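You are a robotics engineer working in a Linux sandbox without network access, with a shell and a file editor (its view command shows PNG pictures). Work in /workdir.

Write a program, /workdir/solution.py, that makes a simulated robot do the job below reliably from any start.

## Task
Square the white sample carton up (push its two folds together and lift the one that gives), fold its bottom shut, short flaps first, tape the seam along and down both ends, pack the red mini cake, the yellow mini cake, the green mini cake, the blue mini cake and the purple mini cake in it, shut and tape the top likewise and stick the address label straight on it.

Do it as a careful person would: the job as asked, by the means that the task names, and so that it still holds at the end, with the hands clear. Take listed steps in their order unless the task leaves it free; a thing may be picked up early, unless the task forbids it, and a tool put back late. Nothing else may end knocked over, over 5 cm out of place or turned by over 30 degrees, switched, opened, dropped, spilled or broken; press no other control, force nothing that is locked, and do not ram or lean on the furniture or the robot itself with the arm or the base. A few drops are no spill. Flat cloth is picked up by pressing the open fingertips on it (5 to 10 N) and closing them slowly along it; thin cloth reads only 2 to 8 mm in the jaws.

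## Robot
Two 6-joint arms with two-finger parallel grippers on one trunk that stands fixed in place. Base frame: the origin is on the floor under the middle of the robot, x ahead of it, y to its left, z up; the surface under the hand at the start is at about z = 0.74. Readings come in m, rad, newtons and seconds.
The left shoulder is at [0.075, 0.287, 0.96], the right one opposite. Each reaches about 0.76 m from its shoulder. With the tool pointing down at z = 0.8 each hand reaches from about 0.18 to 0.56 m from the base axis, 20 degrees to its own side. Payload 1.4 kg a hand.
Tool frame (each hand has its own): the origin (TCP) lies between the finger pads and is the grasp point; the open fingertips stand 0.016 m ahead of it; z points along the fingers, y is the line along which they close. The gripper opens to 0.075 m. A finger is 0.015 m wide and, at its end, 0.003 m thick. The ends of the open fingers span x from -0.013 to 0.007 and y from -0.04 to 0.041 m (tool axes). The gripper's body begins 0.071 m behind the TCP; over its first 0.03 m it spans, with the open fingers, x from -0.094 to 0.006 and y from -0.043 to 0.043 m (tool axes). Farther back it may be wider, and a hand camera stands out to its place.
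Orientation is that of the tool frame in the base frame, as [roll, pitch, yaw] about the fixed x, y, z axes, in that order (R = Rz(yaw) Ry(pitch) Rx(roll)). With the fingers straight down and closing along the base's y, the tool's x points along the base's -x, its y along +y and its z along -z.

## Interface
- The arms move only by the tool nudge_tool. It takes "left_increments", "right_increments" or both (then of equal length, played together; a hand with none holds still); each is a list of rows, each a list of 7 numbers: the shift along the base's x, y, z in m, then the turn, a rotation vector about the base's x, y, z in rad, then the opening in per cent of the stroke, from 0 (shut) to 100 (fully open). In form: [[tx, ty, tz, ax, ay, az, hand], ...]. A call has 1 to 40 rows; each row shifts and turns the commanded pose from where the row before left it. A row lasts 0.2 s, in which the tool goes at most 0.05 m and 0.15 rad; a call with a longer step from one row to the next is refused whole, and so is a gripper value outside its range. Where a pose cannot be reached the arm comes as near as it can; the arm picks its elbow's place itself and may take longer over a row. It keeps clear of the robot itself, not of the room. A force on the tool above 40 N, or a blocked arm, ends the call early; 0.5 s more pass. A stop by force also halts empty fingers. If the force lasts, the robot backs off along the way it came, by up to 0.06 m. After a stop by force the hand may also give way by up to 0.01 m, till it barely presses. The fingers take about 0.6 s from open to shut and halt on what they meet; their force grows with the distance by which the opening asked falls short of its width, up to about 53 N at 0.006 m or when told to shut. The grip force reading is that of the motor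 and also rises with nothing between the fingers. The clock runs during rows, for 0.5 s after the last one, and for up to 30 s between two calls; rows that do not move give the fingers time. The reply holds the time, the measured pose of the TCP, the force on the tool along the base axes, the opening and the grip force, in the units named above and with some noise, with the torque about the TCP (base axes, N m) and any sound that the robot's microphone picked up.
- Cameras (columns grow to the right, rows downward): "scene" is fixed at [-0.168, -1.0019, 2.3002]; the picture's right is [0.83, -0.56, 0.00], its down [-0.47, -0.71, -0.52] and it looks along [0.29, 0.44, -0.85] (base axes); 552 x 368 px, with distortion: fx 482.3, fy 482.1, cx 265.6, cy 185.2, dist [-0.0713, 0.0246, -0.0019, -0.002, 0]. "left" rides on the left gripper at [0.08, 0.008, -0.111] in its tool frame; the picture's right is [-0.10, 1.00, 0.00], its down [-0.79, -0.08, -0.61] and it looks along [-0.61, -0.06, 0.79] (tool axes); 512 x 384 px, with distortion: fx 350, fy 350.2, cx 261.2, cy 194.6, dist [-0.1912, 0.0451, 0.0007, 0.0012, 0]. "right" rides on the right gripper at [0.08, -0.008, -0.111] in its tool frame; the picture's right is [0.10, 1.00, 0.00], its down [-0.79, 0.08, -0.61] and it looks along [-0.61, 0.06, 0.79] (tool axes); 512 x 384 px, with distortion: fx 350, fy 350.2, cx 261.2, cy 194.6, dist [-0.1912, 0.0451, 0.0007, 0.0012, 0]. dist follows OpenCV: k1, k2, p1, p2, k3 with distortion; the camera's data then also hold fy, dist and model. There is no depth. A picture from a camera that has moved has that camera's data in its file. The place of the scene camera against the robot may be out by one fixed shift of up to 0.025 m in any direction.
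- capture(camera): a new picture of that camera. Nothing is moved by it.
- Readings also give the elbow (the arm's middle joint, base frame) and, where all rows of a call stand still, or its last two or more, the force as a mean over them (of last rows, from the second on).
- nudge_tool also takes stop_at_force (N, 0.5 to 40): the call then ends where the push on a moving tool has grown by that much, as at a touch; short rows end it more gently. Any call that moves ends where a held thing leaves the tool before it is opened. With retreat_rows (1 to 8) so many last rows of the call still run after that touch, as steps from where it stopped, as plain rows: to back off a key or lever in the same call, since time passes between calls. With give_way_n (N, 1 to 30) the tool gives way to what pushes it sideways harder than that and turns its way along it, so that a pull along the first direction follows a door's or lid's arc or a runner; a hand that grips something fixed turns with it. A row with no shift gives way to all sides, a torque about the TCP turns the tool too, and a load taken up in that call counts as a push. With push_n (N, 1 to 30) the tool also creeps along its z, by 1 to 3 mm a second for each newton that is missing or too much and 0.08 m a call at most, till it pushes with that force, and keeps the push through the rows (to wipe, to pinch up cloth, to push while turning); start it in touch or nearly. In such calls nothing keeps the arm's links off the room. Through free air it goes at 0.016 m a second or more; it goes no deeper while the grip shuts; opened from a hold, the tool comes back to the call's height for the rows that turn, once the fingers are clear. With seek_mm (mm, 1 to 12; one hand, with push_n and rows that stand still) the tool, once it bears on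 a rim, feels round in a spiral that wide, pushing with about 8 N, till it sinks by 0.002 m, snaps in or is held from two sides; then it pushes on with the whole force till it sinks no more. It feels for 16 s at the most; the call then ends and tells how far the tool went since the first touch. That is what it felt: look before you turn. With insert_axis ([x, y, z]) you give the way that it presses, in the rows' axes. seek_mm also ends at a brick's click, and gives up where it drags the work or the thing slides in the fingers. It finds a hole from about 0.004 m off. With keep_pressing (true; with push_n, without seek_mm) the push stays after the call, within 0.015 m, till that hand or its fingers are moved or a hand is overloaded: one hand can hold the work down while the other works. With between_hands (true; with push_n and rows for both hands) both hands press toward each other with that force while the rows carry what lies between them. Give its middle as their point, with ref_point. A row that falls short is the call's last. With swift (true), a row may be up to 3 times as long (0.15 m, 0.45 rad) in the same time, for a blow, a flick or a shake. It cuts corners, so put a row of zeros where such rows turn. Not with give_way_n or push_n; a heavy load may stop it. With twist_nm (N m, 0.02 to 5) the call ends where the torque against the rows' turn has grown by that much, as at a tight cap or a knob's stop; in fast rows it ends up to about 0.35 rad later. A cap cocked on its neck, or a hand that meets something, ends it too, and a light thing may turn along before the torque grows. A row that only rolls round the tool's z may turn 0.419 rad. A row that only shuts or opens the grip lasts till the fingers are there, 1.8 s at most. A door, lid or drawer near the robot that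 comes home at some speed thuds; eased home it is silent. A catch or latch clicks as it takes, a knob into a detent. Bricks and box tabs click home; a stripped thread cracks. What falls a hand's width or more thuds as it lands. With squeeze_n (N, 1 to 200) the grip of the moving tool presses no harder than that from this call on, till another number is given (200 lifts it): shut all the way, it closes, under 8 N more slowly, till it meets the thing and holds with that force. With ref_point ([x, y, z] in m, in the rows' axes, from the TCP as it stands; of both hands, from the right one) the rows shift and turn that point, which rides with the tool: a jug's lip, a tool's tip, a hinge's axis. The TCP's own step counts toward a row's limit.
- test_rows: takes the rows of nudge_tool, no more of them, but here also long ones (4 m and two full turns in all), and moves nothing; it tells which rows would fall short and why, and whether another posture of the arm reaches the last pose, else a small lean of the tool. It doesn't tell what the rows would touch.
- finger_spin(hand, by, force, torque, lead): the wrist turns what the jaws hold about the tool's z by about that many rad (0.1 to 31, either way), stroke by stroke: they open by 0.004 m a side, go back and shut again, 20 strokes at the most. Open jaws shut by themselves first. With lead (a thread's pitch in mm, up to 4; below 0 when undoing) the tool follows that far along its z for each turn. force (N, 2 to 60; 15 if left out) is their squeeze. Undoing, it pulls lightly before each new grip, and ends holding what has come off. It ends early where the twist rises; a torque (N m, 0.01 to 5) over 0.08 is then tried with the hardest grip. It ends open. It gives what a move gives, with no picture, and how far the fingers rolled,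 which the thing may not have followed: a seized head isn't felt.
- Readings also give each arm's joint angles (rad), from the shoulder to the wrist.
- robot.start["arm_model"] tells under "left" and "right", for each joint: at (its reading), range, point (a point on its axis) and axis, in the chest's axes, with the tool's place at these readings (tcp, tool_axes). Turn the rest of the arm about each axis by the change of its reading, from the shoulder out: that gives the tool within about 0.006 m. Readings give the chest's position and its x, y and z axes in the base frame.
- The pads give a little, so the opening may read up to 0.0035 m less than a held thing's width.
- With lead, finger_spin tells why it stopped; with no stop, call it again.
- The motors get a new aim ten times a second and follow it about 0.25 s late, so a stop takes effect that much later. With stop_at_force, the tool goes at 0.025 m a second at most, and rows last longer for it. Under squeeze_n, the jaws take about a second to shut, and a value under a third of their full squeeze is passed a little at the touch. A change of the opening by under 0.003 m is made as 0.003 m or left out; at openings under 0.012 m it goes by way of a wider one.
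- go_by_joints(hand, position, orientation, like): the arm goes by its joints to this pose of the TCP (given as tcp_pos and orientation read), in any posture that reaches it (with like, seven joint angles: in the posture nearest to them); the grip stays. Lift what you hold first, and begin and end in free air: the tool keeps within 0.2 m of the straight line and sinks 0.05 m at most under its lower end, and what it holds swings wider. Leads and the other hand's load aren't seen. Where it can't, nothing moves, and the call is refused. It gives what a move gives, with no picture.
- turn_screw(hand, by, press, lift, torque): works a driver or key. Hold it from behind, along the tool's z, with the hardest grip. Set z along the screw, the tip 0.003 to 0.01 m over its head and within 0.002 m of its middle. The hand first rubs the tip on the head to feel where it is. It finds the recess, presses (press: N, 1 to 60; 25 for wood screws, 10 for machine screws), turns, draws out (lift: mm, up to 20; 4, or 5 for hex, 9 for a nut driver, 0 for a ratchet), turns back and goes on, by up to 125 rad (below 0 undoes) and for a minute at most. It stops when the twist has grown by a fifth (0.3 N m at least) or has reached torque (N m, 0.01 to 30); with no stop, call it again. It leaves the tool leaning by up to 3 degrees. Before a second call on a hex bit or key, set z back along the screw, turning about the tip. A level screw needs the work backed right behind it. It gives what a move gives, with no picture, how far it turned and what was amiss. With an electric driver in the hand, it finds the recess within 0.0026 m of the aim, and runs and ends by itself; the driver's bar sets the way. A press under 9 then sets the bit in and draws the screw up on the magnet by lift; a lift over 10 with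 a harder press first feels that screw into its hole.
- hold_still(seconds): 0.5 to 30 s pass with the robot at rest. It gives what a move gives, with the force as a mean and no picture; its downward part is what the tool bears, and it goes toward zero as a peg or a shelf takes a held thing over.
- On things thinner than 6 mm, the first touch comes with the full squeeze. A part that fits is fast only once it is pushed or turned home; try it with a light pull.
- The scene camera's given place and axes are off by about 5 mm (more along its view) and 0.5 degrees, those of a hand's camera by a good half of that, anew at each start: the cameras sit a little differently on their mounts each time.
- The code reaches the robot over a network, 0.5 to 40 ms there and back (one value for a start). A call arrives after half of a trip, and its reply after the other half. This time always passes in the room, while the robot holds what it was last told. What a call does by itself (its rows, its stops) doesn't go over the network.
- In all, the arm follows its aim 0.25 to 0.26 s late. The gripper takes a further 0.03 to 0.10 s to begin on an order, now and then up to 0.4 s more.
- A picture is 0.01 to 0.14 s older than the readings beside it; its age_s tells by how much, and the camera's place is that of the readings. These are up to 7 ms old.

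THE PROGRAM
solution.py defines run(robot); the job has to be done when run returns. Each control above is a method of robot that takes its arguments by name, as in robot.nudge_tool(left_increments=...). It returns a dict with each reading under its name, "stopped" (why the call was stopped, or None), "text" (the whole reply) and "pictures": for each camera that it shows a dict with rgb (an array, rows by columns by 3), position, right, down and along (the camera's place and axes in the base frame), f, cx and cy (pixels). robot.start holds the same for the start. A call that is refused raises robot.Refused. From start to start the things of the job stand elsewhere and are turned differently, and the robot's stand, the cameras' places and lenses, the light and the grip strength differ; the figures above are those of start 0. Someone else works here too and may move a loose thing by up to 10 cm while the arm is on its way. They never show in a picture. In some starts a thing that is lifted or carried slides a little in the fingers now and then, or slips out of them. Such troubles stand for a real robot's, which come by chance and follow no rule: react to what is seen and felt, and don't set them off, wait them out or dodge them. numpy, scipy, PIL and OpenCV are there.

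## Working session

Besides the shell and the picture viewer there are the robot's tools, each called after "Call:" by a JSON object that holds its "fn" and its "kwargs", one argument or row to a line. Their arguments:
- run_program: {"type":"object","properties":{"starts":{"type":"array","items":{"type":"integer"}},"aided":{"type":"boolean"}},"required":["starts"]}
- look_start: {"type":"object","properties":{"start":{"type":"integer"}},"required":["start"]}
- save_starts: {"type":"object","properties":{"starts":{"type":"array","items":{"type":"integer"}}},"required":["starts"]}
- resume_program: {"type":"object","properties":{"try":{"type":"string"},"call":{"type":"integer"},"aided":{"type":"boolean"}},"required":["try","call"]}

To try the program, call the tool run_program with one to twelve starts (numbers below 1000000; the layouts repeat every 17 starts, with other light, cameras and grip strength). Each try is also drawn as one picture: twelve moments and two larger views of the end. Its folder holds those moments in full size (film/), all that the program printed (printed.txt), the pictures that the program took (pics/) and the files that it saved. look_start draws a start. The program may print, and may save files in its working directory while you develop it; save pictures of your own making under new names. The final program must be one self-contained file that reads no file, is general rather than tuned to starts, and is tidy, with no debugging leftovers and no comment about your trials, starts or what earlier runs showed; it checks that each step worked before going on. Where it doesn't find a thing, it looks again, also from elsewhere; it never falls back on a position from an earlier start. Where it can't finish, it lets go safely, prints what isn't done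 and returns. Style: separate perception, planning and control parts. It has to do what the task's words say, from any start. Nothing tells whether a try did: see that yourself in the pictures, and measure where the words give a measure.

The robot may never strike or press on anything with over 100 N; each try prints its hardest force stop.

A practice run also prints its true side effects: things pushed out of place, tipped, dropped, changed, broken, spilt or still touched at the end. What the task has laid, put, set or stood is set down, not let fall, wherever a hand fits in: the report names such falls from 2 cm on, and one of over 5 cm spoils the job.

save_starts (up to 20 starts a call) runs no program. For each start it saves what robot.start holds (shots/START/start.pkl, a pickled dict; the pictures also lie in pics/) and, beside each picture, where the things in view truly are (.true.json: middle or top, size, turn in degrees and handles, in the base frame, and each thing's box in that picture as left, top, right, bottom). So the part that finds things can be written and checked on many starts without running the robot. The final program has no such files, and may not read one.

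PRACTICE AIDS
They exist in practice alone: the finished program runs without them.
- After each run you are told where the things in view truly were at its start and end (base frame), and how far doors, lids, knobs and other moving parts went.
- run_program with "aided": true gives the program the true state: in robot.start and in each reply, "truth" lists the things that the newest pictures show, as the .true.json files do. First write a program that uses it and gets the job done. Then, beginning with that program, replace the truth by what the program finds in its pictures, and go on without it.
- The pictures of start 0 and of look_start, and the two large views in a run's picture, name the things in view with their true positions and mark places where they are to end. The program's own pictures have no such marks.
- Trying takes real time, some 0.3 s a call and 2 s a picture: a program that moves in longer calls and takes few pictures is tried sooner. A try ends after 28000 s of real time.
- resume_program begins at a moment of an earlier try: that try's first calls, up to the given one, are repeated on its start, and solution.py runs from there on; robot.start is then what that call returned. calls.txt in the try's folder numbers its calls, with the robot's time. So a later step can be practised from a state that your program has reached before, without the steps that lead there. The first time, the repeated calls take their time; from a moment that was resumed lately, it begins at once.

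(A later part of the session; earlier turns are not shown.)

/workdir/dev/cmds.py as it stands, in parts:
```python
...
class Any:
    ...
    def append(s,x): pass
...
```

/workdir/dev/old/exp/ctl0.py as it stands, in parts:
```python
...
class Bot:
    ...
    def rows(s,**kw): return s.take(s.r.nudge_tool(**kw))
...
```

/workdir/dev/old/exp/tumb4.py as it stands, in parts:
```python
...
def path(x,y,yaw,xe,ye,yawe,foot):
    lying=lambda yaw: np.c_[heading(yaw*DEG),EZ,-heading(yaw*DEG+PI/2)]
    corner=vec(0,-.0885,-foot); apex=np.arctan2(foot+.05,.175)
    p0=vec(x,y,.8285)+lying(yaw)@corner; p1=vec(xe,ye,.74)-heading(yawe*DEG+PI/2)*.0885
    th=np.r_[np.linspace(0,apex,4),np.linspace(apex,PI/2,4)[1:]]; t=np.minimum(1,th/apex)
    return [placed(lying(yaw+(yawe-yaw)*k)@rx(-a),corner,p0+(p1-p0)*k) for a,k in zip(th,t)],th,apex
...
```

Call:
{"fn": "run_program", "kwargs": {
  "starts": [376,377,378,379,380,381,382,383,384,385,386,387]
}}

```text
start 376: the program ran to its end; ended at 1317 s after 742 calls; force stops 0; side effects: none; picture: runs/097_start376/film.png
truly, at the start (base frame, m): white sample carton middle [0.429, -0.158, 0.742], turned -62.0 degrees; mini cake middle [0.357, 0.211, 0.76], turned 75.0 degrees; white sample carton inside top [0.389, -0.179, 0.828], turned -62.0 degrees; mini cake middle [0.449, 0.257, 0.76], turned 110.0 degrees; mini cake middle [0.302, 0.042, 0.76], turned 172.0 degrees; mini cake middle [0.493, 0.066, 0.76], turned 116.0 degrees; mini cake middle [0.385, 0.06, 0.76], turned -89.0 degrees; address label middle [0.599, 0.064, 0.815], turned -105.0 degrees; white sample carton left bottom flap middle [0.333, -0.169, 0.749], turned to 0.0 degrees (shut 90.0, open 0.0); white sample carton front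 bottom flap middle [0.346, -0.202, 0.742], turned to 0.0 degrees (shut 90.0, open 0.0); white sample carton left wall middle [0.412, -0.127, 0.749], turned to 2.0 degrees (shut 90.0, open 0.0); white sample carton left top flap middle [0.492, -0.085, 0.749], turned to 0.0 degrees (shut 90.0, open 0.0); white sample carton front top flap middle [0.512, -0.114, 0.742], turned to 0.0 degrees (shut 90.0, open 0.0); white sample carton back bottom flap middle [0.425, -0.352, 0.752], turned to 0.0 degrees (shut 90.0, open 0.0); white sample carton back wall middle [0.508, -0.308, 0.752], turned to 178.0 degrees (shut 90.0, open 0.0); white sample carton back top flap middle [0.591, -0.264, 0.752], turned to 0.0 degrees (shut 90.0, open 0.0)
truly, at the end (base frame, m): white sample carton middle [0.521, -0.172, 0.792], turned -54.0 degrees; address label middle [0.441, -0.212, 0.845], turned -143.0 degrees; white sample carton back top flap middle [0.416, -0.249, 0.843], turned to 90.2 degrees (shut 90.0, open 0.0); white sample carton back wall middle [0.381, -0.274, 0.792], turned to 90.0 degrees (shut 90.0, open 0.0); white sample carton right top flap middle [0.498, -0.287, 0.839], turned to 90.0 degrees (shut 90.0, open 0.0); white sample carton left top flap middle [0.405, -0.16, 0.839], turned to 89.9 degrees (shut 90.0, open 0.0); white sample carton right wall middle [0.523, -0.322, 0.792], turned to 90.0 degrees (shut 90.0, open 0.0); white sample carton front top flap middle [0.486, -0.197, 0.843], turned to 90.2 degrees (shut 90.0, open 0.0)
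truly, parts that move: white sample carton left bottom flap turns from 90 (shut) to 0 (open) degrees: 0 at the start, 0 to 104.1 on the way, 89.7 at the end; white sample carton front bottom flap turns from 90 (shut) to 0 (open) degrees: 0 at the start, -53.7 to 90.3 on the way, 90 at the end; white sample carton left wall turns from 90 (shut) to 0 (open) degrees: 2 at the start, 2 to 135 on the way, 90 at the end; white sample carton left top flap turns from 90 (shut) to 0 (open) degrees: 0 at the start, -0.4 to 103.8 on the way, 89.9 at the end; white sample carton front top flap turns from 90 (shut) to 0 (open) degrees: 0 at the start, -52.4 to 90.3 on the way, 90.2 at the end; white sample carton back bottom flap turns from 90 (shut) to 0 (open) degrees: 0 at the start, -42.7 to 90.3 on the way, 90 at the end; white sample carton back wall turns from 90 (shut) to 0 (open) degrees: 178 at the start, 45 to 178 on the way, 90 at the end; white sample carton back top flap turns from 90 (shut) to 0 (open) degrees: 0 at the start, -53.1 to 90.3 on the way, 90.2 at the end
The carton is packed, taped and labelled.

start 377: the program ran to its end; ended at 1296 s after 713 calls; force stops 0; side effects: none; picture: runs/097_start377/film.png
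truly, at the start (base frame, m): white sample carton middle [0.372, -0.214, 0.742], turned -88.0 degrees; mini cake middle [0.294, 0.19, 0.76], turned 18.0 degrees; white sample carton inside top [0.327, -0.216, 0.828], turned -88.0 degrees; mini cake middle [0.327, 0.031, 0.76], turned -106.0 degrees; mini cake middle [0.42, -0.016, 0.76], turned -171.0 degrees; mini cake middle [0.541, -0.087, 0.76], turned 9.0 degrees; mini cake middle [0.376, 0.221, 0.76], turned -108.0 degrees; address label middle [0.537, 0.071, 0.815], turned -88.0 degrees; white sample carton left bottom flap middle [0.28, -0.183, 0.749], turned to 0.0 degrees (shut 90.0, open 0.0); white sample carton left wall middle [0.37, -0.179, 0.749], turned to 2.0 degrees (shut 90.0, open 0.0); white sample carton front bottom flap middle [0.278, -0.218, 0.742], turned to 0.0 degrees (shut 90.0, open 0.0); white sample carton left top flap middle [0.46, -0.175, 0.749], turned to 0.0 degrees (shut 90.0, open 0.0); white sample carton front top flap middle [0.465, -0.21, 0.742], turned to 0.0 degrees (shut 90.0, open 0.0); white sample carton back bottom flap middle [0.285, -0.388, 0.752], turned to 0.0 degrees (shut 90.0, open 0.0); white sample carton back wall middle [0.379, -0.384, 0.752], turned to 178.0 degrees (shut 90.0, open 0.0); white sample carton right bottom flap middle [0.29, -0.423, 0.745], turned to -0.0 degrees (shut 90.0, open 0.0)
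truly, at the end (base frame, m): white sample carton middle [0.513, -0.174, 0.792], turned -54.0 degrees; address label middle [0.435, -0.213, 0.845], turned -141.0 degrees; white sample carton back top flap middle [0.409, -0.251, 0.843], turned to 90.2 degrees (shut 90.0, open 0.0); white sample carton back wall middle [0.374, -0.277, 0.792], turned to 90.1 degrees (shut 90.0, open 0.0); white sample carton right top flap middle [0.49, -0.289, 0.839], turned to 90.0 degrees (shut 90.0, open 0.0); white sample carton left top flap middle [0.397, -0.162, 0.839], turned to 90.0 degrees (shut 90.0, open 0.0); white sample carton right wall middle [0.516, -0.323, 0.792], turned to 89.9 degrees (shut 90.0, open 0.0); white sample carton front top flap middle [0.479, -0.199, 0.843], turned to 90.2 degrees (shut 90.0, open 0.0); red tape gun middle [0.456, -0.625, 0.769], turned 12.0 degrees
truly, parts that move: white sample carton left bottom flap turns from 90 (shut) to 0 (open) degrees: 0 at the start, -0.6 to 99.6 on the way, 89.7 at the end; white sample carton left wall turns from 90 (shut) to 0 (open) degrees: 2 at the start, 2 to 135 on the way, 89.9 at the end; white sample carton front bottom flap turns from 90 (shut) to 0 (open) degrees: 0 at the start, -53.5 to 90.3 on the way, 90 at the end; white sample carton left top flap turns from 90 (shut) to 0 (open) degrees: 0 at the start, -0.4 to 99.2 on the way, 90 at the end; white sample carton front top flap turns from 90 (shut) to 0 (open) degrees: 0 at the start, -51.7 to 90.3 on the way, 90.2 at the end; white sample carton back bottom flap turns from 90 (shut) to 0 (open) degrees: 0 at the start, -42.3 to 90.3 on the way, 90 at the end; white sample carton back wall turns from 90 (shut) to 0 (open) degrees: 178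 at the start, 45 to 178 on the way, 90.1 at the end; white sample carton right bottom flap turns from 90 (shut) to 0 (open) degrees: -0 at the start, -0 to 149.2 on the way, 89.7 at the end
The carton is packed, taped and labelled.

start 378: the program ran to its end; ended at 1444 s after 803 calls; force stops 0; side effects: none; picture: runs/097_start378/film.png
truly, at the start (base frame, m): white sample carton middle [0.49, -0.233, 0.742], turned -90.0 degrees; mini cake middle [0.442, 0.24, 0.76], turned 81.0 degrees; white sample carton inside top [0.446, -0.233, 0.828], turned -90.0 degrees; mini cake middle [0.579, 0.186, 0.76], turned -65.0 degrees; mini cake middle [0.355, -0.013, 0.76], turned 168.0 degrees; mini cake middle [0.531, -0.04, 0.76], turned 149.0 degrees; mini cake middle [0.351, 0.26, 0.76], turned -73.0 degrees; address label middle [0.611, 0.07, 0.815], turned -92.0 degrees; white sample carton left bottom flap middle [0.4, -0.198, 0.749], turned to 0.0 degrees (shut 90.0, open 0.0); white sample carton front bottom flap middle [0.396, -0.233, 0.742], turned to 0.0 degrees (shut 90.0, open 0.0); white sample carton left wall middle [0.49, -0.198, 0.749], turned to 2.0 degrees (shut 90.0, open 0.0); white sample carton left top flap middle [0.58, -0.198, 0.749], turned to 0.0 degrees (shut 90.0, open 0.0); white sample carton back bottom flap middle [0.396, -0.403, 0.752], turned to 0.0 degrees (shut 90.0, open 0.0); white sample carton front top flap middle [0.584, -0.233, 0.742], turned to 0.0 degrees (shut 90.0, open 0.0); white sample carton back wall middle [0.49, -0.403, 0.752], turned to 178.0 degrees (shut 90.0, open 0.0); label feeder middle [0.637, 0.069, 0.777], turned -92.0 degrees
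truly, at the end (base frame, m): white sample carton middle [0.534, -0.16, 0.792], turned -52.0 degrees; address label middle [0.458, -0.206, 0.845], turned -140.0 degrees; white sample carton back top flap middle [0.431, -0.241, 0.843], turned to 90.2 degrees (shut 90.0, open 0.0); white sample carton back wall middle [0.397, -0.268, 0.792], turned to 90.2 degrees (shut 90.0, open 0.0); white sample carton right top flap middle [0.514, -0.276, 0.839], turned to 89.9 degrees (shut 90.0, open 0.0); white sample carton left top flap middle [0.417, -0.152, 0.839], turned to 89.9 degrees (shut 90.0, open 0.0); red tape gun middle [0.476, -0.618, 0.769], turned 7.0 degrees; white sample carton right wall middle [0.54, -0.31, 0.792], turned to 89.8 degrees (shut 90.0, open 0.0); white sample carton front top flap middle [0.5, -0.187, 0.843], turned to 90.0 degrees (shut 90.0, open 0.0)
truly, parts that move: white sample carton left bottom flap turns from 90 (shut) to 0 (open) degrees: 0 at the start, -0.3 to 102.9 on the way, 89.7 at the end; white sample carton front bottom flap turns from 90 (shut) to 0 (open) degrees: 0 at the start, -53.4 to 90.3 on the way, 90 at the end; white sample carton left wall turns from 90 (shut) to 0 (open) degrees: 2 at the start, 2 to 135 on the way, 89.8 at the end; white sample carton left top flap turns from 90 (shut) to 0 (open) degrees: 0 at the start, -0.4 to 102.1 on the way, 89.9 at the end; white sample carton back bottom flap turns from 90 (shut) to 0 (open) degrees: 0 at the start, -42.7 to 90.3 on the way, 90 at the end; white sample carton front top flap turns from 90 (shut) to 0 (open) degrees: 0 at the start, -42.6 to 90.3 on the way, 90 at the end; white sample carton back wall turns from 90 (shut) to 0 (open) degrees: 178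 at the start, 45 to 178 on the way, 90.2 at the end; white sample carton right wall turns from 90 (shut) to 0 (open) degrees: 2 at the start, 2 to 135 on the way, 89.8 at the end
Trouble: the carton has been moved.
The carton is packed, taped and labelled.

start 379: the program ran to its end; ended at 1426 s after 796 calls; force stops 0; side effects: none; picture: runs/097_start379/film.png
truly, at the start (base frame, m): mini cake middle [0.39, 0.066, 0.76], turned 1.0 degrees; white sample carton inside top [0.507, -0.232, 0.828], turned -110.0 degrees; mini cake middle [0.657, 0.171, 0.76], turned 126.0 degrees; mini cake middle [0.385, -0.093, 0.76], turned -87.0 degrees; mini cake middle [0.557, 0.041, 0.76], turned -45.0 degrees; mini cake middle [0.519, -0.05, 0.76], turned 107.0 degrees; address label middle [0.673, -0.009, 0.815], turned -82.0 degrees; white sample carton front bottom flap middle [0.461, -0.215, 0.742], turned to 0.0 degrees (shut 90.0, open 0.0); white sample carton left bottom flap middle [0.476, -0.183, 0.749], turned to 0.0 degrees (shut 90.0, open 0.0); white sample carton back bottom flap middle [0.403, -0.375, 0.752], turned to 0.0 degrees (shut 90.0, open 0.0); white sample carton right bottom flap middle [0.395, -0.41, 0.745], turned to -0.0 degrees (shut 90.0, open 0.0); white sample carton left wall middle [0.561, -0.214, 0.749], turned to 2.0 degrees (shut 90.0, open 0.0); white sample carton back wall middle [0.492, -0.407, 0.752], turned to 178.0 degrees (shut 90.0, open 0.0); white sample carton right wall middle [0.48, -0.44, 0.745], turned to 2.0 degrees (shut 90.0, open 0.0)
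truly, at the end (base frame, m): white sample carton middle [0.522, -0.177, 0.792], turned -54.0 degrees; address label middle [0.443, -0.212, 0.845], turned -142.0 degrees; white sample carton back top flap middle [0.416, -0.254, 0.843], turned to 90.2 degrees (shut 90.0, open 0.0); white sample carton back wall middle [0.382, -0.279, 0.792], turned to 90.1 degrees (shut 90.0, open 0.0); white sample carton right top flap middle [0.498, -0.291, 0.839], turned to 90.0 degrees (shut 90.0, open 0.0); white sample carton left top flap middle [0.405, -0.165, 0.839], turned to 90.0 degrees (shut 90.0, open 0.0); white sample carton right wall middle [0.524, -0.326, 0.792], turned to 89.9 degrees (shut 90.0, open 0.0); white sample carton front top flap middle [0.487, -0.202, 0.843], turned to 90.3 degrees (shut 90.0, open 0.0)
truly, parts that move: white sample carton front bottom flap turns from 90 (shut) to 0 (open) degrees: 0 at the start, -53.6 to 90.3 on the way, 90 at the end; white sample carton left bottom flap turns from 90 (shut) to 0 (open) degrees: 0 at the start, -0.3 to 104.1 on the way, 89.7 at the end; white sample carton back bottom flap turns from 90 (shut) to 0 (open) degrees: 0 at the start, -52 to 90.3 on the way, 90 at the end; white sample carton right bottom flap turns from 90 (shut) to 0 (open) degrees: -0 at the start, -0.1 to 149.8 on the way, 89.7 at the end; white sample carton left wall turns from 90 (shut) to 0 (open) degrees: 2 at the start, 2 to 135 on the way, 89.9 at the end; white sample carton back wall turns from 90 (shut) to 0 (open) degrees: 178 at the start, 45 to 178 on the way, 90.1 at the end; white sample carton right wall turns from 90 (shut) to 0 (open) degrees: 2 at the start, 2 to 135 on the way, 89.9 at the end; white sample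 carton left top flap turns from 90 (shut) to 0 (open) degrees: 0 at the start, 0 to 101.9 on the way, 90 at the end
The carton is packed, taped and labelled.

start 380: the program ran to its end; ended at 1373 s after 770 calls; force stops 0; side effects: none; picture: runs/097_start380/film.png
truly, at the start (base frame, m): white sample carton middle [0.376, -0.136, 0.742], turned -96.0 degrees; mini cake middle [0.357, 0.289, 0.76], turned 117.0 degrees; white sample carton inside top [0.332, -0.131, 0.828], turned -96.0 degrees; mini cake middle [0.503, 0.012, 0.76], turned -90.0 degrees; mini cake middle [0.316, 0.186, 0.76], turned 63.0 degrees; mini cake middle [0.276, 0.281, 0.76], turned 81.0 degrees; mini cake middle [0.423, 0.139, 0.76], turned 176.0 degrees; address label middle [0.537, 0.115, 0.815], turned -96.0 degrees; white sample carton right bottom flap middle [0.267, -0.331, 0.745], turned to -0.0 degrees (shut 90.0, open 0.0); white sample carton back bottom flap middle [0.266, -0.295, 0.752], turned to 0.0 degrees (shut 90.0, open 0.0); white sample carton back wall middle [0.36, -0.305, 0.752], turned to 178.0 degrees (shut 90.0, open 0.0); red tape gun middle [0.363, -0.562, 0.769], turned 4.0 degrees; white sample carton back top flap middle [0.453, -0.314, 0.752], turned to 0.0 degrees (shut 90.0, open 0.0); label feeder middle [0.563, 0.112, 0.777], turned -96.0 degrees; white sample carton front bottom flap middle [0.283, -0.126, 0.742], turned to 0.0 degrees (shut 90.0, open 0.0); white sample carton left bottom flap middle [0.29, -0.092, 0.749], turned to 0.0 degrees (shut 90.0, open 0.0)
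truly, at the end (base frame, m): white sample carton middle [0.514, -0.169, 0.792], turned -53.0 degrees; address label middle [0.432, -0.211, 0.845], turned -142.0 degrees; white sample carton back top flap middle [0.411, -0.248, 0.843], turned to 90.2 degrees (shut 90.0, open 0.0); red tape gun middle [0.359, -0.563, 0.769], turned 4.0 degrees; white sample carton back wall middle [0.376, -0.275, 0.792], turned to 90.2 degrees (shut 90.0, open 0.0); white sample carton right top flap middle [0.493, -0.284, 0.839], turned to 90.0 degrees (shut 90.0, open 0.0); white sample carton left top flap middle [0.398, -0.159, 0.839], turned to 90.0 degrees (shut 90.0, open 0.0); white sample carton right wall middle [0.519, -0.319, 0.792], turned to 89.8 degrees (shut 90.0, open 0.0); white sample carton front top flap middle [0.48, -0.195, 0.843], turned to 90.2 degrees (shut 90.0, open 0.0)
truly, parts that move: white sample carton right bottom flap turns from 90 (shut) to 0 (open) degrees: -0 at the start, -1.3 to 150.3 on the way, 89.7 at the end; white sample carton back bottom flap turns from 90 (shut) to 0 (open) degrees: 0 at the start, -43.2 to 90.3 on the way, 90 at the end; white sample carton back wall turns from 90 (shut) to 0 (open) degrees: 178 at the start, 45.4 to 178 on the way, 90.2 at the end; white sample carton back top flap turns from 90 (shut) to 0 (open) degrees: 0 at the start, -52.9 to 90.3 on the way, 90.2 at the end; white sample carton front bottom flap turns from 90 (shut) to 0 (open) degrees: 0 at the start, -53.2 to 90.3 on the way, 90 at the end; white sample carton left bottom flap turns from 90 (shut) to 0 (open) degrees: 0 at the start, 0 to 103.6 on the way, 89.7 at the end; white sample carton left wall turns from 90 (shut) to 0 (open) degrees: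 2 at the start, 2 to 134.6 on the way, 89.8 at the end; white sample carton left top flap turns from 90 (shut) to 0 (open) degrees: 0 at the start, -0.4 to 102.6 on the way, 90 at the end
Trouble: the carton has not tipped over.
The carton is packed, taped and labelled.

start 381: the program ran to its end; ended at 1376 s after 782 calls; force stops 0; side effects: none; picture: runs/097_start381/film.png
truly, at the start (base frame, m): mini cake middle [0.514, 0.272, 0.76], turned 101.0 degrees; white sample carton inside top [0.418, -0.198, 0.828], turned -88.0 degrees; mini cake middle [0.694, -0.135, 0.76], turned 163.0 degrees; mini cake middle [0.533, 0.008, 0.76], turned -174.0 degrees; mini cake middle [0.452, 0.108, 0.76], turned -46.0 degrees; mini cake middle [0.412, 0.203, 0.76], turned 156.0 degrees; address label middle [0.631, 0.082, 0.815], turned -91.0 degrees; white sample carton back bottom flap middle [0.373, -0.369, 0.752], turned to 0.0 degrees (shut 90.0, open 0.0); white sample carton back wall middle [0.467, -0.366, 0.752], turned to 178.0 degrees (shut 90.0, open 0.0); white sample carton front bottom flap middle [0.369, -0.199, 0.742], turned to 0.0 degrees (shut 90.0, open 0.0); white sample carton back top flap middle [0.561, -0.364, 0.752], turned to 0.0 degrees (shut 90.0, open 0.0); white sample carton left bottom flap middle [0.372, -0.164, 0.749], turned to 0.0 degrees (shut 90.0, open 0.0); red tape gun middle [0.593, -0.584, 0.769], turned 13.0 degrees; white sample carton left wall middle [0.462, -0.162, 0.749], turned to 2.0 degrees (shut 90.0, open 0.0)
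truly, at the end (base frame, m): white sample carton middle [0.521, -0.168, 0.792], turned -53.0 degrees; address label middle [0.442, -0.209, 0.845], turned -142.0 degrees; white sample carton back top flap middle [0.417, -0.247, 0.843], turned to 90.2 degrees (shut 90.0, open 0.0); white sample carton back wall middle [0.382, -0.273, 0.792], turned to 90.2 degrees (shut 90.0, open 0.0); white sample carton right top flap middle [0.499, -0.284, 0.839], turned to 90.0 degrees (shut 90.0, open 0.0); white sample carton left top flap middle [0.404, -0.158, 0.839], turned to 90.0 degrees (shut 90.0, open 0.0); white sample carton right wall middle [0.524, -0.318, 0.792], turned to 89.8 degrees (shut 90.0, open 0.0); white sample carton front top flap middle [0.486, -0.194, 0.843], turned to 90.2 degrees (shut 90.0, open 0.0)
truly, parts that move: white sample carton back bottom flap turns from 90 (shut) to 0 (open) degrees: 0 at the start, -42.9 to 90.3 on the way, 90 at the end; white sample carton back wall turns from 90 (shut) to 0 (open) degrees: 178 at the start, 45 to 178 on the way, 90.2 at the end; white sample carton front bottom flap turns from 90 (shut) to 0 (open) degrees: 0 at the start, -53.5 to 90.3 on the way, 90 at the end; white sample carton back top flap turns from 90 (shut) to 0 (open) degrees: 0 at the start, -53.3 to 90.3 on the way, 90.2 at the end; white sample carton left bottom flap turns from 90 (shut) to 0 (open) degrees: 0 at the start, 0 to 103.5 on the way, 89.7 at the end; white sample carton left wall turns from 90 (shut) to 0 (open) degrees: 2 at the start, 2 to 135 on the way, 89.8 at the end; white sample carton left top flap turns from 90 (shut) to 0 (open) degrees: 0 at the start, -0.9 to 102.2 on the way, 90 at the end; white sample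 carton front top flap turns from 90 (shut) to 0 (open) degrees: 0 at the start, -53 to 90.3 on the way, 90.2 at the end
The carton is packed, taped and labelled.

start 382: the program ran to its end; ended at 1367 s after 772 calls; force stops 0; side effects: none; picture: runs/097_start382/film.png
truly, at the start (base frame, m): white sample carton middle [0.396, -0.335, 0.742], turned -112.0 degrees; mini cake middle [0.322, 0.082, 0.76], turned -167.0 degrees; white sample carton inside top [0.355, -0.318, 0.828], turned -112.0 degrees; mini cake middle [0.431, 0.119, 0.76], turned -127.0 degrees; mini cake middle [0.339, -0.095, 0.76], turned -124.0 degrees; mini cake middle [0.41, 0.03, 0.76], turned -85.0 degrees; mini cake middle [0.506, -0.151, 0.76], turned 79.0 degrees; address label middle [0.577, 0.021, 0.815], turned -122.0 degrees; white sample carton left bottom flap middle [0.327, -0.268, 0.749], turned to 0.0 degrees (shut 90.0, open 0.0); white sample carton front bottom flap middle [0.31, -0.299, 0.742], turned to 0.0 degrees (shut 90.0, open 0.0); white sample carton left wall middle [0.41, -0.302, 0.749], turned to 2.0 degrees (shut 90.0, open 0.0); white sample carton back bottom flap middle [0.245, -0.456, 0.752], turned to 0.0 degrees (shut 90.0, open 0.0); white sample carton left top flap middle [0.493, -0.336, 0.749], turned to 0.0 degrees (shut 90.0, open 0.0); white sample carton front top flap middle [0.483, -0.37, 0.742], turned to 0.0 degrees (shut 90.0, open 0.0); white sample carton back wall middle [0.332, -0.492, 0.752], turned to 178.0 degrees (shut 90.0, open 0.0); white sample carton back top flap middle [0.419, -0.527, 0.752], turned to 0.0 degrees (shut 90.0, open 0.0)
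truly, at the end (base frame, m): white sample carton middle [0.513, -0.162, 0.792], turned -52.0 degrees; address label middle [0.435, -0.204, 0.845], turned -141.0 degrees; white sample carton back top flap middle [0.41, -0.242, 0.843], turned to 90.2 degrees (shut 90.0, open 0.0); white sample carton back wall middle [0.376, -0.269, 0.792], turned to 90.1 degrees (shut 90.0, open 0.0); white sample carton right top flap middle [0.493, -0.278, 0.839], turned to 90.0 degrees (shut 90.0, open 0.0); white sample carton left top flap middle [0.396, -0.153, 0.839], turned to 90.0 degrees (shut 90.0, open 0.0); white sample carton right wall middle [0.519, -0.312, 0.792], turned to 89.9 degrees (shut 90.0, open 0.0); red tape gun middle [0.359, -0.715, 0.769], turned -5.0 degrees; white sample carton front top flap middle [0.479, -0.189, 0.843], turned to 90.2 degrees (shut 90.0, open 0.0)
truly, parts that move: white sample carton left bottom flap turns from 90 (shut) to 0 (open) degrees: 0 at the start, -0.6 to 100.7 on the way, 89.7 at the end; white sample carton front bottom flap turns from 90 (shut) to 0 (open) degrees: 0 at the start, -53.2 to 90.3 on the way, 90 at the end; white sample carton left wall turns from 90 (shut) to 0 (open) degrees: 2 at the start, 2 to 134.5 on the way, 89.9 at the end; white sample carton back bottom flap turns from 90 (shut) to 0 (open) degrees: 0 at the start, -52.3 to 90.3 on the way, 90 at the end; white sample carton left top flap turns from 90 (shut) to 0 (open) degrees: 0 at the start, 0 to 99.6 on the way, 90 at the end; white sample carton front top flap turns from 90 (shut) to 0 (open) degrees: 0 at the start, -52.6 to 90.3 on the way, 90.2 at the end; white sample carton back wall turns from 90 (shut) to 0 (open) degrees: 178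 at the start, 45.5 to 178 on the way, 90.1 at the end; white sample carton back top flap turns from 90 (shut) to 0 (open) degrees: 0 at the start, -52.9 to 90.3 on the way, 90.2 at the end
The carton is packed, taped and labelled.

start 383: the program ran to its end; ended at 1299 s after 727 calls; force stops 0; side effects: none; picture: runs/097_start383/film.png
truly, at the start (base frame, m): white sample carton middle [0.408, -0.235, 0.742], turned -82.0 degrees; mini cake middle [0.455, 0.237, 0.76], turned 4.0 degrees; white sample carton inside top [0.364, -0.242, 0.828], turned -82.0 degrees; mini cake middle [0.386, 0.041, 0.76], turned -41.0 degrees; mini cake middle [0.357, -0.054, 0.76], turned -102.0 degrees; mini cake middle [0.361, 0.155, 0.76], turned -80.0 degrees; mini cake middle [0.557, -0.014, 0.76], turned 79.0 degrees; address label middle [0.567, 0.132, 0.815], turned -62.0 degrees; white sample carton left bottom flap middle [0.315, -0.213, 0.749], turned to 0.0 degrees (shut 90.0, open 0.0); white sample carton left wall middle [0.404, -0.201, 0.749], turned to 2.0 degrees (shut 90.0, open 0.0); white sample carton front bottom flap middle [0.315, -0.248, 0.742], turned to 0.0 degrees (shut 90.0, open 0.0); white sample carton left top flap middle [0.493, -0.188, 0.749], turned to 0.0 degrees (shut 90.0, open 0.0); white sample carton front top flap middle [0.501, -0.222, 0.742], turned to 0.0 degrees (shut 90.0, open 0.0); white sample carton back bottom flap middle [0.339, -0.417, 0.752], turned to 0.0 degrees (shut 90.0, open 0.0); white sample carton back wall middle [0.432, -0.404, 0.752], turned to 178.0 degrees (shut 90.0, open 0.0); white sample carton right bottom flap middle [0.348, -0.451, 0.745], turned to -0.0 degrees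 (shut 90.0, open 0.0)
truly, at the end (base frame, m): white sample carton middle [0.52, -0.169, 0.792], turned -53.0 degrees; address label middle [0.44, -0.209, 0.845], turned -143.0 degrees; white sample carton back top flap middle [0.415, -0.248, 0.843], turned to 90.2 degrees (shut 90.0, open 0.0); white sample carton back wall middle [0.381, -0.274, 0.792], turned to 90.1 degrees (shut 90.0, open 0.0); white sample carton right top flap middle [0.498, -0.284, 0.839], turned to 90.0 degrees (shut 90.0, open 0.0); white sample carton left top flap middle [0.403, -0.159, 0.839], turned to 90.0 degrees (shut 90.0, open 0.0); white sample carton right wall middle [0.524, -0.319, 0.792], turned to 89.9 degrees (shut 90.0, open 0.0); white sample carton front top flap middle [0.485, -0.195, 0.843], turned to 90.2 degrees (shut 90.0, open 0.0)
truly, parts that move: white sample carton left bottom flap turns from 90 (shut) to 0 (open) degrees: 0 at the start, 0 to 99.4 on the way, 89.7 at the end; white sample carton left wall turns from 90 (shut) to 0 (open) degrees: 2 at the start, 2 to 135 on the way, 89.9 at the end; white sample carton front bottom flap turns from 90 (shut) to 0 (open) degrees: 0 at the start, -52.7 to 90.3 on the way, 90 at the end; white sample carton left top flap turns from 90 (shut) to 0 (open) degrees: 0 at the start, -0.5 to 99.6 on the way, 90 at the end; white sample carton front top flap turns from 90 (shut) to 0 (open) degrees: 0 at the start, -52.2 to 90.3 on the way, 90.2 at the end; white sample carton back bottom flap turns from 90 (shut) to 0 (open) degrees: 0 at the start, -42.7 to 90.3 on the way, 90 at the end; white sample carton back wall turns from 90 (shut) to 0 (open) degrees: 178 at the start, 45 to 178 on the way, 90.1 at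 the end; white sample carton right bottom flap turns from 90 (shut) to 0 (open) degrees: -0 at the start, -0.1 to 150.2 on the way, 89.7 at the end
The carton is packed, taped and labelled.

start 384: the program ran to its end; ended at 1418 s after 808 calls; force stops 0; side effects: none; picture: runs/097_start384/film.png
truly, at the start (base frame, m): white sample carton middle [0.434, -0.293, 0.742], turned -46.0 degrees; mini cake middle [0.266, 0.2, 0.76], turned 76.0 degrees; white sample carton inside top [0.402, -0.324, 0.828], turned -46.0 degrees; mini cake middle [0.264, 0.007, 0.76], turned 45.0 degrees; mini cake middle [0.364, -0.081, 0.76], turned -24.0 degrees; mini cake middle [0.468, 0.163, 0.76], turned 174.0 degrees; mini cake middle [0.428, 0.062, 0.76], turned -34.0 degrees; address label middle [0.558, 0.041, 0.815], turned -101.0 degrees; white sample carton left wall middle [0.409, -0.268, 0.749], turned to 2.0 degrees (shut 90.0, open 0.0); white sample carton left bottom flap middle [0.345, -0.331, 0.749], turned to 0.0 degrees (shut 90.0, open 0.0); white sample carton left top flap middle [0.474, -0.206, 0.749], turned to 0.0 degrees (shut 90.0, open 0.0); white sample carton front bottom flap middle [0.366, -0.359, 0.742], turned to 0.0 degrees (shut 90.0, open 0.0); white sample carton front top flap middle [0.501, -0.228, 0.742], turned to 0.0 degrees (shut 90.0, open 0.0); label feeder middle [0.584, 0.036, 0.777], turned -101.0 degrees; white sample carton back wall middle [0.552, -0.415, 0.752], turned to 178.0 degrees (shut 90.0, open 0.0); white sample carton back bottom flap middle [0.485, -0.481, 0.752], turned to 0.0 degrees (shut 90.0, open 0.0)
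truly, at the end (base frame, m): white sample carton middle [0.517, -0.167, 0.792], turned -52.0 degrees; address label middle [0.436, -0.204, 0.845], turned -141.0 degrees; white sample carton back top flap middle [0.415, -0.247, 0.843], turned to 90.2 degrees (shut 90.0, open 0.0); white sample carton back wall middle [0.38, -0.274, 0.792], turned to 90.1 degrees (shut 90.0, open 0.0); white sample carton right top flap middle [0.497, -0.282, 0.839], turned to 90.0 degrees (shut 90.0, open 0.0); white sample carton left top flap middle [0.401, -0.158, 0.839], turned to 90.0 degrees (shut 90.0, open 0.0); white sample carton right wall middle [0.524, -0.317, 0.792], turned to 89.9 degrees (shut 90.0, open 0.0); white sample carton front top flap middle [0.483, -0.193, 0.843], turned to 90.2 degrees (shut 90.0, open 0.0); white sample carton left wall middle [0.374, -0.124, 0.792], turned to 89.9 degrees (shut 90.0, open 0.0)
truly, parts that move: white sample carton left wall turns from 90 (shut) to 0 (open) degrees: 2 at the start, 2 to 134.7 on the way, 89.9 at the end; white sample carton left bottom flap turns from 90 (shut) to 0 (open) degrees: 0 at the start, -0.4 to 101.1 on the way, 89.7 at the end; white sample carton left top flap turns from 90 (shut) to 0 (open) degrees: 0 at the start, -0.3 to 101.1 on the way, 90 at the end; white sample carton front bottom flap turns from 90 (shut) to 0 (open) degrees: 0 at the start, -53.3 to 90.3 on the way, 90 at the end; white sample carton front top flap turns from 90 (shut) to 0 (open) degrees: 0 at the start, -43.3 to 90.3 on the way, 90.2 at the end; white sample carton back wall turns from 90 (shut) to 0 (open) degrees: 178 at the start, 45.3 to 178 on the way, 90.1 at the end; white sample carton back bottom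 flap turns from 90 (shut) to 0 (open) degrees: 0 at the start, -42.8 to 90.3 on the way, 90 at the end; white sample carton back top flap turns from 90 (shut) to 0 (open) degrees: 0 at the start, -52.5 to 90.3 on the way, 90.2 at the end
Trouble: an arm was stopped on its way: out of reach, approached as far as the arm can: row 14 (row 14: the arm would meet the robot's body; short by 0.007 m and 0.07 rad).
Trouble: there is no room or reach to take the tape gun.
The carton is packed, taped and labelled.

start 385: the program ran to its end; ended at 1364 s after 772 calls; force stops 0; side effects: none; picture: runs/097_start385/film.png
truly, at the start (base frame, m): white sample carton middle [0.56, -0.272, 0.742], turned -117.0 degrees; mini cake middle [0.452, 0.166, 0.76], turned 175.0 degrees; white sample carton inside top [0.521, -0.252, 0.828], turned -117.0 degrees; mini cake middle [0.383, -0.078, 0.76], turned -116.0 degrees; mini cake middle [0.544, 0.041, 0.76], turned -102.0 degrees; mini cake middle [0.542, 0.13, 0.76], turned 67.0 degrees; mini cake middle [0.503, -0.052, 0.76], turned -178.0 degrees; address label middle [0.657, 0.004, 0.815], turned -111.0 degrees; white sample carton front bottom flap middle [0.477, -0.229, 0.742], turned to 0.0 degrees (shut 90.0, open 0.0); white sample carton left bottom flap middle [0.496, -0.2, 0.749], turned to 0.0 degrees (shut 90.0, open 0.0); white sample carton back bottom flap middle [0.4, -0.381, 0.752], turned to 0.0 degrees (shut 90.0, open 0.0); white sample carton right bottom flap middle [0.388, -0.414, 0.745], turned to -0.0 degrees (shut 90.0, open 0.0); white sample carton left wall middle [0.576, -0.24, 0.749], turned to 2.0 degrees (shut 90.0, open 0.0); white sample carton back wall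 middle [0.484, -0.423, 0.752], turned to 178.0 degrees (shut 90.0, open 0.0)
truly, at the end (base frame, m): white sample carton middle [0.521, -0.174, 0.792], turned -54.0 degrees; address label middle [0.441, -0.208, 0.845], turned -143.0 degrees; white sample carton back top flap middle [0.415, -0.25, 0.843], turned to 90.2 degrees (shut 90.0, open 0.0); white sample carton back wall middle [0.381, -0.276, 0.792], turned to 90.1 degrees (shut 90.0, open 0.0); white sample carton right top flap middle [0.497, -0.288, 0.839], turned to 90.0 degrees (shut 90.0, open 0.0); white sample carton left top flap middle [0.404, -0.161, 0.839], turned to 90.0 degrees (shut 90.0, open 0.0); white sample carton right wall middle [0.522, -0.323, 0.792], turned to 89.9 degrees (shut 90.0, open 0.0); white sample carton front top flap middle [0.486, -0.199, 0.843], turned to 90.3 degrees (shut 90.0, open 0.0)
truly, parts that move: white sample carton front bottom flap turns from 90 (shut) to 0 (open) degrees: 0 at the start, -53.4 to 90.3 on the way, 90 at the end; white sample carton left bottom flap turns from 90 (shut) to 0 (open) degrees: 0 at the start, -0.4 to 104.5 on the way, 89.7 at the end; white sample carton back bottom flap turns from 90 (shut) to 0 (open) degrees: 0 at the start, -52.5 to 90.3 on the way, 90 at the end; white sample carton right bottom flap turns from 90 (shut) to 0 (open) degrees: -0 at the start, -0 to 153.3 on the way, 89.7 at the end; white sample carton left wall turns from 90 (shut) to 0 (open) degrees: 2 at the start, 2 to 135 on the way, 89.9 at the end; white sample carton back wall turns from 90 (shut) to 0 (open) degrees: 178 at the start, 45 to 178 on the way, 90.1 at the end; white sample carton left top flap turns from 90 (shut) to 0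 (open) degrees: 0 at the start, -0.4 to 103 on the way, 90 at the end; white sample carton front top flap turns from 90 (shut) to 0 (open) degrees: 0 at the start, -42.6 to 90.3 on the way, 90.3 at the end
The carton is packed, taped and labelled.

start 386: the program ran to its end; ended at 1558 s after 907 calls; force stops 0; side effects: none; picture: runs/097_start386/film.png
truly, at the start (base frame, m): mini cake middle [0.437, 0.052, 0.76], turned 58.0 degrees; white sample carton inside top [0.402, -0.319, 0.828], turned -95.0 degrees; mini cake middle [0.365, -0.042, 0.76], turned -45.0 degrees; mini cake middle [0.357, -0.129, 0.76], turned -105.0 degrees; mini cake middle [0.522, 0.063, 0.76], turned 106.0 degrees; mini cake middle [0.452, -0.155, 0.76], turned -154.0 degrees; address label middle [0.603, -0.071, 0.815], turned -95.0 degrees; white sample carton left bottom flap middle [0.359, -0.281, 0.749], turned to 0.0 degrees (shut 90.0, open 0.0); white sample carton front bottom flap middle [0.352, -0.315, 0.742], turned to 0.0 degrees (shut 90.0, open 0.0); white sample carton left wall middle [0.449, -0.288, 0.749], turned to 2.0 degrees (shut 90.0, open 0.0); white sample carton back bottom flap middle [0.338, -0.485, 0.752], turned to 0.0 degrees (shut 90.0, open 0.0); white sample carton right bottom flap middle [0.339, -0.52, 0.745], turned to -0.0 degrees (shut 90.0, open 0.0); white sample carton left top flap middle [0.539, -0.296, 0.749], turned to 0.0 degrees (shut 90.0, open 0.0); white sample carton back wall middle [0.432, -0.492, 0.752], turned to 178.0 degrees (shut 90.0, open 0.0); white sample carton front top flap middle [0.539, -0.331, 0.742], turned to 0.0 degrees (shut 90.0, open 0.0); white sample carton right wall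 middle [0.429, -0.528, 0.745], turned to 2.0 degrees (shut 90.0, open 0.0)
truly, at the end (base frame, m): white sample carton middle [0.51, -0.173, 0.792], turned -54.0 degrees; address label middle [0.428, -0.205, 0.845], turned -142.0 degrees; white sample carton back top flap middle [0.404, -0.249, 0.843], turned to 90.2 degrees (shut 90.0, open 0.0); white sample carton back wall middle [0.369, -0.274, 0.792], turned to 89.9 degrees (shut 90.0, open 0.0); white sample carton right top flap middle [0.485, -0.287, 0.839], turned to 90.0 degrees (shut 90.0, open 0.0); white sample carton left top flap middle [0.393, -0.16, 0.839], turned to 90.0 degrees (shut 90.0, open 0.0); white sample carton right wall middle [0.51, -0.322, 0.792], turned to 90.1 degrees (shut 90.0, open 0.0); white sample carton front top flap middle [0.475, -0.198, 0.843], turned to 90.2 degrees (shut 90.0, open 0.0)
truly, parts that move: white sample carton left bottom flap turns from 90 (shut) to 0 (open) degrees: 0 at the start, 0 to 96.9 on the way, 89.7 at the end; white sample carton front bottom flap turns from 90 (shut) to 0 (open) degrees: 0 at the start, -52.6 to 90.3 on the way, 90 at the end; white sample carton left wall turns from 90 (shut) to 0 (open) degrees: 2 at the start, 2 to 135 on the way, 90.1 at the end; white sample carton back bottom flap turns from 90 (shut) to 0 (open) degrees: 0 at the start, -42.1 to 90.3 on the way, 90 at the end; white sample carton right bottom flap turns from 90 (shut) to 0 (open) degrees: -0 at the start, -0.8 to 150.9 on the way, 89.7 at the end; white sample carton left top flap turns from 90 (shut) to 0 (open) degrees: 0 at the start, 0 to 97.8 on the way, 90 at the end; white sample carton back wall turns from 90 (shut) to 0 (open) degrees: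 178 at the start, 45 to 178 on the way, 89.9 at the end; white sample carton front top flap turns from 90 (shut) to 0 (open) degrees: 0 at the start, -52.2 to 90.3 on the way, 90.2 at the end
Trouble: there is no room or reach to take the tape gun.
Trouble: the carton has not tipped over.
The carton is packed, taped and labelled.

start 387: the program ran to its end; ended at 1399 s after 796 calls; force stops 0; side effects: none; picture: runs/097_start387/film.png
truly, at the start (base frame, m): white sample carton middle [0.473, -0.188, 0.742], turned -48.0 degrees; mini cake middle [0.328, 0.249, 0.76], turned -118.0 degrees; white sample carton inside top [0.44, -0.218, 0.828], turned -48.0 degrees; mini cake middle [0.347, 0.112, 0.76], turned -173.0 degrees; mini cake middle [0.371, -0.016, 0.76], turned -99.0 degrees; mini cake middle [0.434, 0.143, 0.76], turned -108.0 degrees; mini cake middle [0.534, 0.058, 0.76], turned 6.0 degrees; address label middle [0.604, 0.176, 0.815], turned -66.0 degrees; white sample carton left bottom flap middle [0.383, -0.222, 0.749], turned to 0.0 degrees (shut 90.0, open 0.0); white sample carton left wall middle [0.45, -0.162, 0.749], turned to 2.0 degrees (shut 90.0, open 0.0); white sample carton front bottom flap middle [0.403, -0.251, 0.742], turned to 0.0 degrees (shut 90.0, open 0.0); white sample carton left top flap middle [0.516, -0.101, 0.749], turned to 0.0 degrees (shut 90.0, open 0.0); white sample carton front top flap middle [0.543, -0.125, 0.742], turned to 0.0 degrees (shut 90.0, open 0.0); white sample carton back bottom flap middle [0.517, -0.377, 0.752], turned to 0.0 degrees (shut 90.0, open 0.0); white sample carton back wall middle [0.587, -0.314, 0.752], turned to 178.0 degrees (shut 90.0, open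 0.0); white sample carton right bottom flap middle [0.544, -0.4, 0.745], turned to -0.0 degrees (shut 90.0, open 0.0)
truly, at the end (base frame, m): white sample carton middle [0.523, -0.169, 0.792], turned -53.0 degrees; address label middle [0.445, -0.212, 0.845], turned -142.0 degrees; white sample carton back top flap middle [0.421, -0.25, 0.843], turned to 90.2 degrees (shut 90.0, open 0.0); white sample carton back wall middle [0.386, -0.276, 0.792], turned to 90.8 degrees (shut 90.0, open 0.0); white sample carton right top flap middle [0.502, -0.286, 0.839], turned to 89.9 degrees (shut 90.0, open 0.0); white sample carton left top flap middle [0.408, -0.16, 0.839], turned to 89.9 degrees (shut 90.0, open 0.0); white sample carton front top flap middle [0.489, -0.196, 0.843], turned to 90.2 degrees (shut 90.0, open 0.0); white sample carton right wall middle [0.529, -0.32, 0.792], turned to 89.2 degrees (shut 90.0, open 0.0); white sample carton left wall middle [0.381, -0.126, 0.792], turned to 89.2 degrees (shut 90.0, open 0.0)
truly, parts that move: white sample carton left bottom flap turns from 90 (shut) to 0 (open) degrees: 0 at the start, 0 to 102.4 on the way, 89.7 at the end; white sample carton left wall turns from 90 (shut) to 0 (open) degrees: 2 at the start, 2 to 134.8 on the way, 89.2 at the end; white sample carton front bottom flap turns from 90 (shut) to 0 (open) degrees: 0 at the start, -52.8 to 90.3 on the way, 90 at the end; white sample carton left top flap turns from 90 (shut) to 0 (open) degrees: 0 at the start, -1.1 to 103.4 on the way, 89.9 at the end; white sample carton front top flap turns from 90 (shut) to 0 (open) degrees: 0 at the start, -42.9 to 90.3 on the way, 90.2 at the end; white sample carton back bottom flap turns from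 90 (shut) to 0 (open) degrees: 0 at the start, -52.3 to 90.3 on the way, 90 at the end; white sample carton back wall turns from 90 (shut) to 0 (open) degrees: 178 at the start, 45.2 to 178 on the way, 90.8 at the end; white sample carton right bottom flap turns from 90 (shut) to 0 (open) degrees: -0 at the start, -2.1 to 151.5 on the way, 89.7 at the end
The carton is packed, taped and labelled.
```

```bash
cd /workdir
ls runs/097_start380; ls runs/097_start380/pics | wc -l; ls runs/097_start380/pics | grep png | tr '\n' ' ' | cut -c1-1800; ls runs/097_start380/film; head -3 runs/097_start380/calls.txt; cat runs/097_start380/printed.txt
```

```text
calls.txt
film
film.png
pics
printed.txt
solution.py
234
000_left.png 000_right.png 000_scene.png 004_left.png 008_left.png 011_left.png 015_left.png 018_left.png 021_left.png 025_left.png 028_left.png 033_right.png 036_right.png 040_right.png 043_right.png 046_right.png 050_right.png 053_right.png 057_right.png 062_left.png 082_right.png 085_right.png 091_right.png 094_right.png 111_left.png 112_right.png 115_left.png 116_right.png 141_left.png 142_right.png 154_left.png 155_right.png 168_left.png 169_right.png 189_left.png 190_right.png 208_left.png 209_right.png 241_left.png 242_right.png 261_left.png 262_right.png 273_left.png 274_right.png 277_right.png 280_right.png 286_right.png 290_right.png 294_left.png 348_left.png 349_right.png 352_right.png 360_left.png 361_right.png 376_left.png 377_right.png 380_left.png 381_right.png 395_left.png 396_right.png 408_left.png 409_right.png 420_left.png 421_right.png 433_left.png 434_right.png 438_right.png 447_right.png 459_left.png 460_right.png 464_right.png 472_right.png 484_left.png 485_right.png 489_right.png 498_right.png 511_left.png 512_right.png 516_left.png 534_right.png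 542_right.png 555_left.png 556_right.png 560_right.png 568_right.png 581_left.png 582_right.png 599_left.png 600_right.png 617_left.png 618_right.png 649_left.png 650_right.png 667_left.png 668_right.png 680_left.png 681_right.png 684_right.png 687_right.png 693_right.png 696_right.png 700_left.png 753_left.png 754_right.png 757_right.png 760_left.png 761_right.png 765_left.png 778_left.png 779_right.png 800_left.png 801_right.png 804_right.png 807_right.png 812_right.png 815_right.png 824_right.png 
00_0s.png
01_34s.png
02_105s.png
03_155s.png
04_245s.png
05_347s.png
06_432s.png
07_600s.png
08_823s.png
09_1014s.png
10_1190s.png
11_1373s.png
1 2.0 s nudge_tool
2 3.3 s go_by_joints
3 4.3 s hold_still
Trouble: the carton has not tipped over.
The carton is packed, taped and labelled.
```

```bash
cd /workdir/dev; cat > proof.py <<'E'
"""proof.py RUN out starts...: per start: bottom taped (L,R), cakes inside, end (L,R), scene at the end"""
import sys,glob,cv2,numpy as np,os
run,out=sys.argv[1:3]; rows=[]
def five(f):
    im=cv2.imread(f).astype(np.float32); h,s,v=cv2.split(cv2.cvtColor(im/255,cv2.COLOR_BGR2HSV))
    return min((((np.abs((h-m+180)%360-180)<w)&(s>t)&(v>.15)).sum() for m,w,t in((0,14,.5),(50,9,.6),(100,30,.3),(225,18,.55),(300,28,.35))))
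for s in sys.argv[3:]:
    d='/workdir/runs/%s_start%s'%(run,s); P=sorted(glob.glob(d+'/pics/*.png')); n=[int(os.path.basename(p).split('_')[0]) for p in P]
    T=[k for k in range(1,len(P)) if n[k]-n[k-1]>45]
    pairs=[k for k in range(len(P)-1) if 'left' in P[k] and n[k+1]==n[k]+1]
    packed=[k for k in pairs if T[0]<k<T[-1] and k-2 not in pairs and k-3 not in pairs and 10<n[k]-n[k-1]<17 and 5<n[k-1]-n[k-2]<13][-1]
    fs=[P[T[0]],P[T[0]+1],max(P[packed:packed+2],key=five),P[pairs[-1]],P[pairs[-1]+1]]
    ims=[cv2.resize(cv2.imread(f),(288,216),interpolation=cv2.INTER_AREA) for f in fs]
    ims.append(cv2.resize(cv2.imread(sorted(glob.glob(d+'/film/*.png'))[-1]),(324,216),interpolation=cv2.INTER_AREA))
    for im,f in zip(ims,fs): cv2.putText(im,s+' '+os.path.basename(f)[:5],(3,14),0,.45,(255,0,255),1)
    rows.append(np.hstack(ims)); print(s,len(T),[n[k] for k in T])
cv2.imwrite(out,np.vstack(rows))
E
./py proof.py 097 /workdir/tmp/p1.png 376 377 378 379 380 381; ./py proof.py 097 /workdir/tmp/p2.png 382 383 384 385 386 387
```

```text
376 2 [333, 724]
377 2 [339, 719]
378 2 [360, 784]
379 2 [377, 781]
380 2 [348, 753]
381 2 [335, 761]
382 2 [366, 752]
383 2 [347, 705]
384 2 [422, 794]
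385 2 [373, 751]
386 2 [425, 892]
387 2 [362, 775]
```

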